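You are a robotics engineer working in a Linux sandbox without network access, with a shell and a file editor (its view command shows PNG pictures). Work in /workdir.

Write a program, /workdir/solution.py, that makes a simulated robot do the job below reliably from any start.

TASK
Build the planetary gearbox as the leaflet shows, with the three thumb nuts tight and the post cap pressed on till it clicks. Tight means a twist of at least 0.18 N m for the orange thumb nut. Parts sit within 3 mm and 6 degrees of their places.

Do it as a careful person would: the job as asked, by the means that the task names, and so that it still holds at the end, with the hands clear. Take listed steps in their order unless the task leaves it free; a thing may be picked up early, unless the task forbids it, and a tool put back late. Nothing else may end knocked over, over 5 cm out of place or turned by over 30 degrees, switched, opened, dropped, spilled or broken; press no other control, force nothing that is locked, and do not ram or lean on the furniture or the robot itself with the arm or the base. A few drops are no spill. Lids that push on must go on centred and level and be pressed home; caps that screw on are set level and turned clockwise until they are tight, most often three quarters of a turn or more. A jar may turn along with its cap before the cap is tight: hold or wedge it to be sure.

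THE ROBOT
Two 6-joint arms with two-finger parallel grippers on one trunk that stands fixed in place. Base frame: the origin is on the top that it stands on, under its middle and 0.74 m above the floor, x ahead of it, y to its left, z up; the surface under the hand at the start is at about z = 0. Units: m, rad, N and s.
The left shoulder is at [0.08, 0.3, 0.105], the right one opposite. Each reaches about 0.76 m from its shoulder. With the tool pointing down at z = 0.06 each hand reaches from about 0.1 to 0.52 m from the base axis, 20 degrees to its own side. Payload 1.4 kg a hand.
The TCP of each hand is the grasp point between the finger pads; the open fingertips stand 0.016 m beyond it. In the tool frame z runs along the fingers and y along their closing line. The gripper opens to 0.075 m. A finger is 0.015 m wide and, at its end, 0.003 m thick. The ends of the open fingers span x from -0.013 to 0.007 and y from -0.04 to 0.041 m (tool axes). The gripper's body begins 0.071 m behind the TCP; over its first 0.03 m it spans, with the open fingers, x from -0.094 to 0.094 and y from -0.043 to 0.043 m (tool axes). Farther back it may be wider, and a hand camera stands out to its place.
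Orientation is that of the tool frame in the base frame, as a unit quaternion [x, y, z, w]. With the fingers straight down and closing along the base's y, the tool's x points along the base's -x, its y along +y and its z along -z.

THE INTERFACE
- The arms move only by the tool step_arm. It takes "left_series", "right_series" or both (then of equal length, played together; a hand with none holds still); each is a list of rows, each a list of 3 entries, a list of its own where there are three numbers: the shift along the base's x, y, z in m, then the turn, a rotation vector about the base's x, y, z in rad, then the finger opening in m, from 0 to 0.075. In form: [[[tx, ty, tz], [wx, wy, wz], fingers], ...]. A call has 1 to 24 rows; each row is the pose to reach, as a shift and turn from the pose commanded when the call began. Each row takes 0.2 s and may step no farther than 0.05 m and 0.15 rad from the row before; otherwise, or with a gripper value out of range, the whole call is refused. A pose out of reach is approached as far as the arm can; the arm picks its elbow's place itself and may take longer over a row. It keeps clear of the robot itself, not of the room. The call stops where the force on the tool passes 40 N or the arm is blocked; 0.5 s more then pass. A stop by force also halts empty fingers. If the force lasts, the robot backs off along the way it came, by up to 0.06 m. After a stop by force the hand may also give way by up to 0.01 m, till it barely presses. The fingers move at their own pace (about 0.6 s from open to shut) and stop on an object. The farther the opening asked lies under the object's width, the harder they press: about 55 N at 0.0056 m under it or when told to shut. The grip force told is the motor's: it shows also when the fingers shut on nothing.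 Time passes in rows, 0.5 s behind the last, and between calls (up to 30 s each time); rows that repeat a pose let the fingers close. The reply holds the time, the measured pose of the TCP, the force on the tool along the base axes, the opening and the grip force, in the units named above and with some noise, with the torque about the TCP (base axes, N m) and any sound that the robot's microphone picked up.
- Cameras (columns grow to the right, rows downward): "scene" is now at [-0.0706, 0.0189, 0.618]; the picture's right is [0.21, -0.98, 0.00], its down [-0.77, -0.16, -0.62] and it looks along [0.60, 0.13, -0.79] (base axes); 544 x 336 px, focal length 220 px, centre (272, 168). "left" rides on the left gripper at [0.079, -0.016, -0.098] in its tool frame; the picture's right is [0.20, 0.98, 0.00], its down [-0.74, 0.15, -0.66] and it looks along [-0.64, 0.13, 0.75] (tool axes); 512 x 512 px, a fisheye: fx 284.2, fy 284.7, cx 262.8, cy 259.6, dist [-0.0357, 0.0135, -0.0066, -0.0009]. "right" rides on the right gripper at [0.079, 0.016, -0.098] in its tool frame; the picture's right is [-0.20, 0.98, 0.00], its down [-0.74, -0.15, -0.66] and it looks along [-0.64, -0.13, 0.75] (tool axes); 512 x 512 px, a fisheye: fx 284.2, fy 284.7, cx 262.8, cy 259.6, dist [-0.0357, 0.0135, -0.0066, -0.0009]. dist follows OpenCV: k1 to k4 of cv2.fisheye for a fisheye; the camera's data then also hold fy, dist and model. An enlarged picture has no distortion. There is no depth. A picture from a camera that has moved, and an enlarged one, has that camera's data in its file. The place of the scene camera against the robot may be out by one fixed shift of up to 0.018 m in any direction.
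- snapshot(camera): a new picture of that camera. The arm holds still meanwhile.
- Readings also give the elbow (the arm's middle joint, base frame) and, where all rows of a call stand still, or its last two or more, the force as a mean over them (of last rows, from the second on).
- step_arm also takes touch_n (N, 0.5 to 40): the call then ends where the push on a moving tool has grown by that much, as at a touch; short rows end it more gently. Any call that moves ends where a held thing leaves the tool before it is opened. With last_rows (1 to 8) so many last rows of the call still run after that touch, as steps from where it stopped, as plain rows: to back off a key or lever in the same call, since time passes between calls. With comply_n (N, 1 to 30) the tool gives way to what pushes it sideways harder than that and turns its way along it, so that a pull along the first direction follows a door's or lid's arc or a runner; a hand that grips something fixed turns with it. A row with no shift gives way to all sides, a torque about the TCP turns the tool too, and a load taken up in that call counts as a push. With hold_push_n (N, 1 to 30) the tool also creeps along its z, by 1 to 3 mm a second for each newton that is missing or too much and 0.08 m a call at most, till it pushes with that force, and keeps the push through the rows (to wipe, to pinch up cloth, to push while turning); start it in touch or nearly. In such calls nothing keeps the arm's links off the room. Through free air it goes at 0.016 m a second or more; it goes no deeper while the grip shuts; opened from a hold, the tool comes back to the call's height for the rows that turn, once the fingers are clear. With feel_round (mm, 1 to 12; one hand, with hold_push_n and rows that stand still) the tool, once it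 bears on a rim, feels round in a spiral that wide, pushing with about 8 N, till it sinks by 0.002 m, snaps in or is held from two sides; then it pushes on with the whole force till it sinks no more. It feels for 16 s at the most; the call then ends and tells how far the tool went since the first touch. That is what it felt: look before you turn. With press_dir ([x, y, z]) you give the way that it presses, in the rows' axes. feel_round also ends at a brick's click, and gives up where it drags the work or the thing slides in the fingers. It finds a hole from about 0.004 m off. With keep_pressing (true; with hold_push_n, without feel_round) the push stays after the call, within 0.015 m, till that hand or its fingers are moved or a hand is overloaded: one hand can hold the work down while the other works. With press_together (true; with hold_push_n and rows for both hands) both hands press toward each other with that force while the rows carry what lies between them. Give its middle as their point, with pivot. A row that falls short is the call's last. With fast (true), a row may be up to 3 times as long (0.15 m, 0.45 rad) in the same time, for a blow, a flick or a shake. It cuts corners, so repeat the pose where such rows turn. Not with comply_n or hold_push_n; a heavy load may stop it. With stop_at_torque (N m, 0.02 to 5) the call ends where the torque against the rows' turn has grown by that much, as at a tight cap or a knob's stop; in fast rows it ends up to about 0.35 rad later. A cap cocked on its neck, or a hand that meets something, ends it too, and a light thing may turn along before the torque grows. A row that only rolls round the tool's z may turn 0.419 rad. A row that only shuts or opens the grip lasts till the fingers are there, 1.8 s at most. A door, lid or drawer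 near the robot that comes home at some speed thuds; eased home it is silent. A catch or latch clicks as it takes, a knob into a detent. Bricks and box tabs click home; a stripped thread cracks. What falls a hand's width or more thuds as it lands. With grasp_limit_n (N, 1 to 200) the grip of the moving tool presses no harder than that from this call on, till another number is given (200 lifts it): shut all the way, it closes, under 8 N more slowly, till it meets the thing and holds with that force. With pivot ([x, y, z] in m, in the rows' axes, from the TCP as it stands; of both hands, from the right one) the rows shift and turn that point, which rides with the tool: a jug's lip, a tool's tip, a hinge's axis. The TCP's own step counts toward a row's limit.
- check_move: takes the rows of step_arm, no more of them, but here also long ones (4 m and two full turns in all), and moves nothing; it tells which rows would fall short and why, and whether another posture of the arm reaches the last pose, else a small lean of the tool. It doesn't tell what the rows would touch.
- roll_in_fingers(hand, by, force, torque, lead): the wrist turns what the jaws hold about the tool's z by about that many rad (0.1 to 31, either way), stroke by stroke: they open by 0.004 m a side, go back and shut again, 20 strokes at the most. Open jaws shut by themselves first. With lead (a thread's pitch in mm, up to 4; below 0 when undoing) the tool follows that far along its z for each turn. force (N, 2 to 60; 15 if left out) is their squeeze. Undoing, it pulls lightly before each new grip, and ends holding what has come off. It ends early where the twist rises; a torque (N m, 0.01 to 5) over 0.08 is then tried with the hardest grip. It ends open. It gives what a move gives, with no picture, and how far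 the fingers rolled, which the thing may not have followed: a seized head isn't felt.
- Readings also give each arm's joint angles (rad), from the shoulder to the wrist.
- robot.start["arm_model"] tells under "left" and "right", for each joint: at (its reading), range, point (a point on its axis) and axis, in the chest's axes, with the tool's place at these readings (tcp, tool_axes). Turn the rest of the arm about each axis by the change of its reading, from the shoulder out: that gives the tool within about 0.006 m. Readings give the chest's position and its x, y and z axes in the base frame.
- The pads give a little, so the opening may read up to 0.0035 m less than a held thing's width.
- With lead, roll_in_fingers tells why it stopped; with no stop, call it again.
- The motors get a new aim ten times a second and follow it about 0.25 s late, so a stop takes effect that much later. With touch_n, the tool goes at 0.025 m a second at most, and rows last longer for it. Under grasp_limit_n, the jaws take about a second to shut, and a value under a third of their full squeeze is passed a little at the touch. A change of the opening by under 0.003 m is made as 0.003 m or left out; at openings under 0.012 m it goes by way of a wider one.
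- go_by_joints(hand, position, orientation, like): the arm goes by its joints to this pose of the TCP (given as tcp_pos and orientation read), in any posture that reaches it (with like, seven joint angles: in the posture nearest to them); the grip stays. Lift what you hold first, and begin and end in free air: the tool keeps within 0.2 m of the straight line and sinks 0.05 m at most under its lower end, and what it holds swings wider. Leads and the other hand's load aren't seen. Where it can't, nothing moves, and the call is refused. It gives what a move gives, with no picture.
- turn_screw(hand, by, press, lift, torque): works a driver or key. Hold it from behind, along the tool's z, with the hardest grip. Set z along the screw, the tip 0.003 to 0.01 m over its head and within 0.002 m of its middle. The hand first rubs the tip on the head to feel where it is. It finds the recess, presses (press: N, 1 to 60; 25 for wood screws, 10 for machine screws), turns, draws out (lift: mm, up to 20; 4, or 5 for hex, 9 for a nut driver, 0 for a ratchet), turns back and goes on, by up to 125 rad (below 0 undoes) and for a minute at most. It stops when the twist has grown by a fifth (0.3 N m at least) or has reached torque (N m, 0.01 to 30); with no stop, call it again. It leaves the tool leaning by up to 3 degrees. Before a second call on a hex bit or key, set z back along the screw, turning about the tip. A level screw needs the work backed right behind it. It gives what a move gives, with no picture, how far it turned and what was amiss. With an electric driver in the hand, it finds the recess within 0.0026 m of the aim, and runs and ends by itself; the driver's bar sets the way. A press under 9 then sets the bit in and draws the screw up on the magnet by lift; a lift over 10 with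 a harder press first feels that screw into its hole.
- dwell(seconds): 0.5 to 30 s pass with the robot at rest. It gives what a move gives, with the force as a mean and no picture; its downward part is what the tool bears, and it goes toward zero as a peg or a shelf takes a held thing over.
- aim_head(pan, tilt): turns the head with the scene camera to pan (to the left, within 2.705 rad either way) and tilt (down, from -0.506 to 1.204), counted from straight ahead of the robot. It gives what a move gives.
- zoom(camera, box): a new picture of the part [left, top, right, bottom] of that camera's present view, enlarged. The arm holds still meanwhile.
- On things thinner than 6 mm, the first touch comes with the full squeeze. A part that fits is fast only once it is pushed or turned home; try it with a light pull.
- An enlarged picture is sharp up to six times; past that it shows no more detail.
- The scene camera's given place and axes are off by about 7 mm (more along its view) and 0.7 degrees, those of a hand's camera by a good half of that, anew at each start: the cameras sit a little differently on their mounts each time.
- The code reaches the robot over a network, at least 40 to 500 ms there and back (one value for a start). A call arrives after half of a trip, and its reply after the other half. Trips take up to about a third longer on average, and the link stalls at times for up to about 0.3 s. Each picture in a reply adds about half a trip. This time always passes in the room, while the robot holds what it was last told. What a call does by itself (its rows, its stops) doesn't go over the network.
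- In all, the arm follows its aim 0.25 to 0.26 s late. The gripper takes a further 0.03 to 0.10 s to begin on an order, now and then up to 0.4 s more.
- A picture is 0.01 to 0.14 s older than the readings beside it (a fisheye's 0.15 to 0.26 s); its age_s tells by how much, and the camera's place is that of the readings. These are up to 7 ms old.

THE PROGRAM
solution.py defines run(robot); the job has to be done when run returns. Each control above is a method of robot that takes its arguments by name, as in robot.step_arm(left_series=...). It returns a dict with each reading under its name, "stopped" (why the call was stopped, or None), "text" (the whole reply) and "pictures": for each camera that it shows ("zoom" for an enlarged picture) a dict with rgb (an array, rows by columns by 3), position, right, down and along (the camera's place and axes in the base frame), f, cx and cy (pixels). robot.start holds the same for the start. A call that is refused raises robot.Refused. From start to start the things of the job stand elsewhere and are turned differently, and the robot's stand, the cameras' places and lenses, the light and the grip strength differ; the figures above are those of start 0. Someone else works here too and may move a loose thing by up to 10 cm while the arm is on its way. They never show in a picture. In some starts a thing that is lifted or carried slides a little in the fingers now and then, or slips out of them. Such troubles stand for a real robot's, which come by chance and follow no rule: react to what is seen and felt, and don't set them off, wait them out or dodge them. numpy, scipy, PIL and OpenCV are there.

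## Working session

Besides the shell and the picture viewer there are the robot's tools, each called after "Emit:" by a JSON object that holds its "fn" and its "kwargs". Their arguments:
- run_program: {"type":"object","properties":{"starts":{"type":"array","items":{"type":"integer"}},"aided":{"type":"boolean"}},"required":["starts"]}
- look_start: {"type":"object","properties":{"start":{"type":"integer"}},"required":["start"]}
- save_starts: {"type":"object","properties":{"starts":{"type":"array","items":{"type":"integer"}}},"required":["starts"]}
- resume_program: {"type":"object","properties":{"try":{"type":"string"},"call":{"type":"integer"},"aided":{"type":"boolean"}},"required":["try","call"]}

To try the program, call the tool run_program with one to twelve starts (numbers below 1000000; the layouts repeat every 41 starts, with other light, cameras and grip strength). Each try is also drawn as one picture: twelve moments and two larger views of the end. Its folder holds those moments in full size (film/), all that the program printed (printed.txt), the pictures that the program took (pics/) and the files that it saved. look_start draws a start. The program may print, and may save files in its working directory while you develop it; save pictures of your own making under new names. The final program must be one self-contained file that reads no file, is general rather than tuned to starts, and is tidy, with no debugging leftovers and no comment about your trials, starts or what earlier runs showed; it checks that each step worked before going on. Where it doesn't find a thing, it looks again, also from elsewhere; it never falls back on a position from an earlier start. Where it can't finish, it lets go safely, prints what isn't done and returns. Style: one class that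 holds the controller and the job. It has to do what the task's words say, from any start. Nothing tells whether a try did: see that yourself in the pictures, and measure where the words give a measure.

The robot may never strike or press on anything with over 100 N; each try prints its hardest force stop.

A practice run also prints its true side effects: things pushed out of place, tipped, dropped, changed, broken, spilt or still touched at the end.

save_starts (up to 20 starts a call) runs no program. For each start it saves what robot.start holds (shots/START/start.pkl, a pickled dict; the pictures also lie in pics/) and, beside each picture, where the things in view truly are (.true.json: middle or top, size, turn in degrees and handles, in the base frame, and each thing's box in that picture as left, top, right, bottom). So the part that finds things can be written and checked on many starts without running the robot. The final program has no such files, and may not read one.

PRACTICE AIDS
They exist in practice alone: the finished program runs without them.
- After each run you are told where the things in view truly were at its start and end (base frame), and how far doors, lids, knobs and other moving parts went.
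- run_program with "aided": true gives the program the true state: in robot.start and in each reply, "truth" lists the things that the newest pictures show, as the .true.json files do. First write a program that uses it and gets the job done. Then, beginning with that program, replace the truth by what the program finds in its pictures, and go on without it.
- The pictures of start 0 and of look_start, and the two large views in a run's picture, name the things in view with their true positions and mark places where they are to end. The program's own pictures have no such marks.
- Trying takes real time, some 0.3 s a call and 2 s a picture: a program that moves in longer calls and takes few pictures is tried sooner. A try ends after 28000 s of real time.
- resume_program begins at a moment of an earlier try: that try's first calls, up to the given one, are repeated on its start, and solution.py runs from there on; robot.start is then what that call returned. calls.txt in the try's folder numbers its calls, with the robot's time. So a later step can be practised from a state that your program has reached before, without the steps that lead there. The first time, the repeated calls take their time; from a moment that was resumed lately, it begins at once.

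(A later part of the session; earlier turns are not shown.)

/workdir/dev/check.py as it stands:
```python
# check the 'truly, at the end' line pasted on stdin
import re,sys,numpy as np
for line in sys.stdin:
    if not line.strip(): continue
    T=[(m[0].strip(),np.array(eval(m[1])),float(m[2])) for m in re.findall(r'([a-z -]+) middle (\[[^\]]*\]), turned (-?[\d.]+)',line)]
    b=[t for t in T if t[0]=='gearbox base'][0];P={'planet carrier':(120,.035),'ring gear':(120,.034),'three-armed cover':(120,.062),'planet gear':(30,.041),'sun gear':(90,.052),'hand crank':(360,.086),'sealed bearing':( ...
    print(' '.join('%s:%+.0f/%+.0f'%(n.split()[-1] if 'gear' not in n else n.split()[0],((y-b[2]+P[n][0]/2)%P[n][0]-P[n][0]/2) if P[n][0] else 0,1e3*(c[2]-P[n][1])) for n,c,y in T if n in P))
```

```bash
cd /workdir && python dev/check.py <<'E'
gearbox base middle [0.327, 0.232, 0.045], turned 98.0 degrees; planet carrier middle [0.331, 0.239, 0.035], turned -143.0 degrees; ring gear middle [0.339, 0.241, 0.034], turned -22.0 degrees; planet gear middle [0.317, 0.257, 0.041], turned -23.0 degrees; planet gear middle [0.325, 0.206, 0.041], turned -22.0 degrees; planet gear middle [0.365, 0.238, 0.041], turned -82.0 degrees; sun gear middle [0.336, 0.234, 0.052], turned -172.0 degrees; three-armed cover middle [0.342, 0.248, 0.062], turned -22.0 degrees; hand crank middle [0.334, 0.248, 0.086], turned 98.0 degrees; orange thumb nut middle [0.359, 0.291, 0.074], turned -57.0 degrees; orange thumb nut middle [0.274, 0.225, 0.074], turned 30.0 degrees; orange thumb nut middle [0.374, 0.185, 0.074], turned -112.0 degrees; post cap middle [0.336, 0.234, 0.087], turned -173.0 degrees
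gearbox base middle [0.355, 0.173, 0.045], turned -101.0 degrees; planet carrier middle [0.352, 0.18, 0.035], turned 140.0 degrees; ring gear middle [0.354, 0.173, 0.034], turned -101.0 degrees; planet gear middle [0.317, 0.179, 0.041], turned -102.0 degrees; planet gear middle [0.366, 0.197, 0.041], turned 48.0 degrees; planet gear middle [0.357, 0.146, 0.041], turned -132.0 degrees; sun gear middle [0.347, 0.174, 0.052], turned 171.0 degrees; three-armed cover middle [0.336, 0.163, 0.062], turned 139.0 degrees; hand crank middle [0.344, 0.16, 0.086], turned -99.0 degrees; orange thumb nut middle [0.407, 0.163, 0.074], turned 140.0 degrees; orange thumb nut middle [0.326, 0.233, 0.074], turned 28.0 degrees; orange thumb nut middle [0.306, 0.127, 0.074], turned 149.0 degrees; post cap middle [0.346, 0.174, 0.087], turned 69.0 degrees
gearbox base middle [0.351, 0.381, 0.045], turned -60.0 degrees; sealed bearing middle [0.344, 0.377, 0.015], turned -116.0 degrees; planet carrier middle [0.337, 0.373, 0.035], turned -60.0 degrees; ring gear middle [0.351, 0.381, 0.034], turned -60.0 degrees; planet gear middle [0.318, 0.362, 0.041], turned 29.0 degrees; planet gear middle [0.344, 0.407, 0.041], turned -58.0 degrees; planet gear middle [0.369, 0.361, 0.041], turned -119.0 degrees; sun gear middle [0.344, 0.376, 0.052], turned 120.0 degrees; three-armed cover middle [0.344, 0.361, 0.062], turned 180.0 degrees; hand crank middle [0.351, 0.364, 0.086], turned -60.0 degrees; orange thumb nut middle [0.397, 0.407, 0.074], turned -140.0 degrees; orange thumb nut middle [0.29, 0.408, 0.074], turned 0.0 degrees; orange thumb nut middle [0.343, 0.314, 0.074], turned 84.0 degrees; post cap middle [0.343, 0.376, 0.087], turned 63.0 degrees
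gearbox base middle [0.319, 0.174, 0.045], turned -103.0 degrees; sealed bearing middle [0.311, 0.175, 0.015], turned -71.0 degrees; planet carrier middle [0.316, 0.181, 0.035], turned 139.0 degrees; ring gear middle [0.318, 0.174, 0.034], turned -103.0 degrees; planet gear middle [0.282, 0.181, 0.041], turned 136.0 degrees; planet gear middle [0.32, 0.147, 0.041], turned -72.0 degrees; planet gear middle [0.331, 0.198, 0.041], turned 138.0 degrees; sun gear middle [0.311, 0.175, 0.052], turned 168.0 degrees; three-armed cover middle [0.301, 0.165, 0.062], turned 137.0 degrees; hand crank middle [0.308, 0.161, 0.086], turned -103.0 degrees; orange thumb nut middle [0.292, 0.235, 0.074], turned 165.0 degrees; orange thumb nut middle [0.371, 0.162, 0.074], turned 141.0 degrees; orange thumb nut middle [0.268, 0.13, 0.074], turned 95.0 degrees; post cap middle [0.31, 0.175, 0.087], turned 138.0 degrees
gearbox base middle [0.317, 0.074, 0.045], turned -25.0 degrees; sealed bearing middle [0.314, 0.066, 0.015], turned -10.0 degrees; planet carrier middle [0.321, 0.066, 0.035], turned 93.0 degrees; ring gear middle [0.306, 0.065, 0.034], turned 95.0 degrees; planet gear middle [0.297, 0.091, 0.041], turned 7.0 degrees; planet gear middle [0.3, 0.039, 0.041], turned -54.0 degrees; planet gear middle [0.343, 0.068, 0.041], turned 4.0 degrees; sun gear middle [0.314, 0.066, 0.052], turned -116.0 degrees; three-armed cover middle [0.298, 0.064, 0.062], turned 94.0 degrees; hand crank middle [0.327, 0.06, 0.086], turned -26.0 degrees; orange thumb nut middle [0.252, 0.061, 0.074], turned 30.0 degrees; orange thumb nut middle [0.348, 0.015, 0.074], turned 81.0 degrees; orange thumb nut middle [0.34, 0.122, 0.074], turned -160.0 degrees; post cap middle [0.313, 0.066, 0.087], turned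 102.0 degrees
gearbox base middle [0.47, 0.061, 0.045], turned 176.0 degrees; planet carrier middle [0.477, 0.066, 0.035], turned 57.0 degrees; ring gear middle [0.464, 0.074, 0.034], turned 55.0 degrees; planet gear middle [0.472, 0.1, 0.041], turned 145.0 degrees; planet gear middle [0.443, 0.057, 0.041], turned 174.0 degrees; sun gear middle [0.47, 0.07, 0.052], turned 177.0 degrees; three-armed cover middle [0.484, 0.077, 0.062], turned -64.0 degrees; hand crank middle [0.455, 0.07, 0.086], turned 177.0 degrees; orange thumb nut middle [0.466, 0.008, 0.074], turned 33.0 degrees; orange thumb nut middle [0.419, 0.105, 0.074], turned 23.0 degrees; orange thumb nut middle [0.526, 0.097, 0.074], turned -129.0 degrees; post cap middle [0.47, 0.07, 0.087], turned -40.0 degrees
gearbox base middle [0.372, 0.147, 0.045], turned 108.0 degrees; sealed bearing middle [0.38, 0.15, 0.015], turned 6.0 degrees; planet carrier middle [0.387, 0.152, 0.035], turned 109.0 degrees; ring gear middle [0.372, 0.148, 0.034], turned 108.0 degrees; planet gear middle [0.358, 0.17, 0.041], turned -161.0 degrees; planet gear middle [0.374, 0.12, 0.041], turned 14.0 degrees; planet gear middle [0.409, 0.16, 0.041], turned 137.0 degrees; sun gear middle [0.38, 0.151, 0.052], turned 110.0 degrees; three-armed cover middle [0.391, 0.14, 0.062], turned -132.0 degrees; hand crank middle [0.375, 0.164, 0.086], turned 110.0 degrees; orange thumb nut middle [0.321, 0.131, 0.074], turned -151.0 degrees; orange thumb nut middle [0.393, 0.211, 0.074], turned 108.0 degrees; orange thumb nut middle [0.426, 0.109, 0.074], turned 67.0 degrees; post cap middle [0.38, 0.15, 0.087], turned 50.0 degrees
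E
cmp solution.py data/final_047.py && echo same; ls runs/047_start118 runs/047_start112; grep -n "LEAFLET" src/*.py; grep -n -A22 "def leaflet_inset" src/*.py
```

```text
carrier:-1/+0 ring:+0/+0 planet:-1/+0 planet:+0/+0 planet:+0/+0 sun:+0/+0 cover:+0/+0 crank:+0/+0 nut:+0/+0 nut:+0/+0 nut:+0/+0 cap:+0/+0
carrier:+1/+0 ring:+0/+0 planet:-1/+0 planet:-1/+0 planet:-1/+0 sun:+2/+0 cover:+0/+0 crank:+2/+0 nut:+0/+0 nut:+0/+0 nut:+0/+0 cap:+0/+0
bearing:+0/+0 carrier:+0/+0 ring:+0/+0 planet:-1/+0 planet:+2/+0 planet:+1/+0 sun:+0/+0 cover:+0/+0 crank:+0/+0 nut:+0/+0 nut:+0/+0 nut:+0/+0 cap:+0/+0
bearing:+0/+0 carrier:+2/+0 ring:+0/+0 planet:-1/+0 planet:+1/+0 planet:+1/+0 sun:+1/+0 cover:+0/+0 crank:+0/+0 nut:+0/+0 nut:+0/+0 nut:+0/+0 cap:+0/+0
bearing:+0/+0 carrier:-2/+0 ring:+0/+0 planet:+2/+0 planet:+1/+0 planet:-1/+0 sun:-1/+0 cover:-1/+0 crank:-1/+0 nut:+0/+0 nut:+0/+0 nut:+0/+0 cap:+0/+0
carrier:+1/+0 ring:-1/+0 planet:-1/+0 planet:-2/+0 sun:+1/+0 cover:+0/+0 crank:+1/+0 nut:+0/+0 nut:+0/+0 nut:+0/+0 cap:+0/+0
bearing:+0/+0 carrier:+1/+0 ring:+0/+0 planet:+1/+0 planet:-4/+0 planet:-1/+0 sun:+2/+0 cover:+0/+0 crank:+2/+0 nut:+0/+0 nut:+0/+0 nut:+0/+0 cap:+0/+0
same
runs/047_start112:
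calls.txt
film
film.png
pics
printed.txt
solution.py

runs/047_start118:
calls.txt
film
film.png
pics
printed.txt
solution.py
src/f_grid.py:6:LEAFLET_WIDTH, LEAFLET_LEAN = 0.44, 0.36
src/f_grid.py:55:    sheet = np.stack(np.broadcast_arrays(mat.far + 0.02 + LEAFLET_LEAN * heights, ys, heights), -1)
src/f_grid.py:59:    sums = np.convolve(profile, np.ones(int(LEAFLET_WIDTH / cell)), 'valid')
src/q_travel.py:18:        aside = np.maximum(y - left, np.minimum(left - LEAFLET_WIDTH - y, y - self.mat.right))
src/q_travel.py:27:        leaflet = np.maximum((self.mat.far + LEAFLET_LEAN * z - x) * 0.94 - 0.7 * radius,
src/f_grid.py:51:def leaflet_inset(view, mat):
src/f_grid.py-52-    """How far right of the mat's left edge the leaflet behind it begins: where a sheet that wide shows most print."""
src/f_grid.py-53-    cell = 0.004
src/f_grid.py-54-    ys, heights = mat.left + np.arange(0.06, -0.68, -cell), np.arange(0.005, 0.1, cell)[:, None]
src/f_grid.py-55-    sheet = np.stack(np.broadcast_arrays(mat.far + 0.02 + LEAFLET_LEAN * heights, ys, heights), -1)
src/f_grid.py-56-    shades = log_colours(view.picture, 0.6).mean(2)
src/f_grid.py-57-    detail = np.abs(shades - cv2.GaussianBlur(shades, (0, 0), 2))
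src/f_grid.py-58-    profile = np.minimum(sample(detail, pixels_of(view, sheet)), 0.06).mean(0)
src/f_grid.py-59-    sums = np.convolve(profile, np.ones(int(LEAFLET_WIDTH / cell)), 'valid')
src/f_grid.py-60-    return mat.left - ys[np.argmax(sums)]
src/f_grid.py-61-
src/f_grid.py-62-
src/f_grid.py-63-def in_clear_view(points, farthest):
src/f_grid.py-64-    """Whether points in a hand camera's frame are near enough and show ahead of the fingers."""
src/f_grid.py-65-    ahead = (unit(points)[..., 2] > 0.7) & (points[..., 1] < 0.05 * points[..., 2])
src/f_grid.py-66-    return ahead & (np.linalg.norm(points, axis=-1) < farthest)
src/f_grid.py-67-
src/f_grid.py-68-
src/f_grid.py-69-def grid_ridges(picture, tint):
src/f_grid.py-70-    """Pixels on the mat's pale lines, with the lines' normals and strengths."""
src/f_grid.py-71-    shade = cv2.GaussianBlur(picture['rgb'][..., :2].astype(np.float32).sum(2), (0, 0), 1)
src/f_grid.py-72-    x, y = cv2.Sobel(shade, -1, 1, 0) / 8, cv2.Sobel(shade, -1, 0, 1) / 8
src/f_grid.py-73-    xx, yy, xy = (cv2.Sobel(shade, -1, *order) / 4 for order in ((2, 0), (0, 2), (1, 1)))
```

View /workdir/runs/045_start36/pics/005_scene.png

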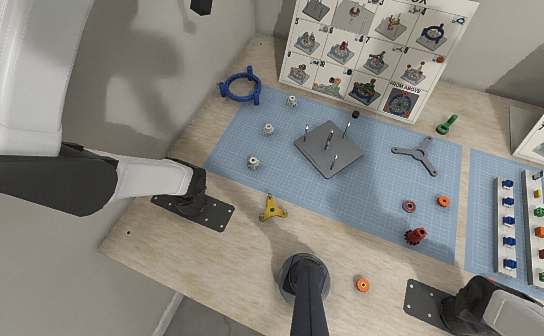

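View /workdir/runs/045_start36/pics/000_right.png

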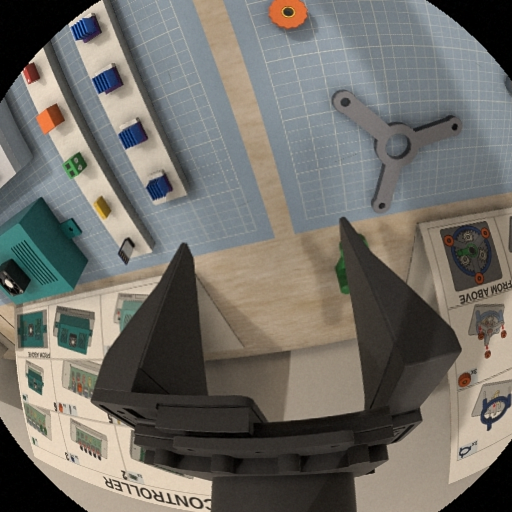

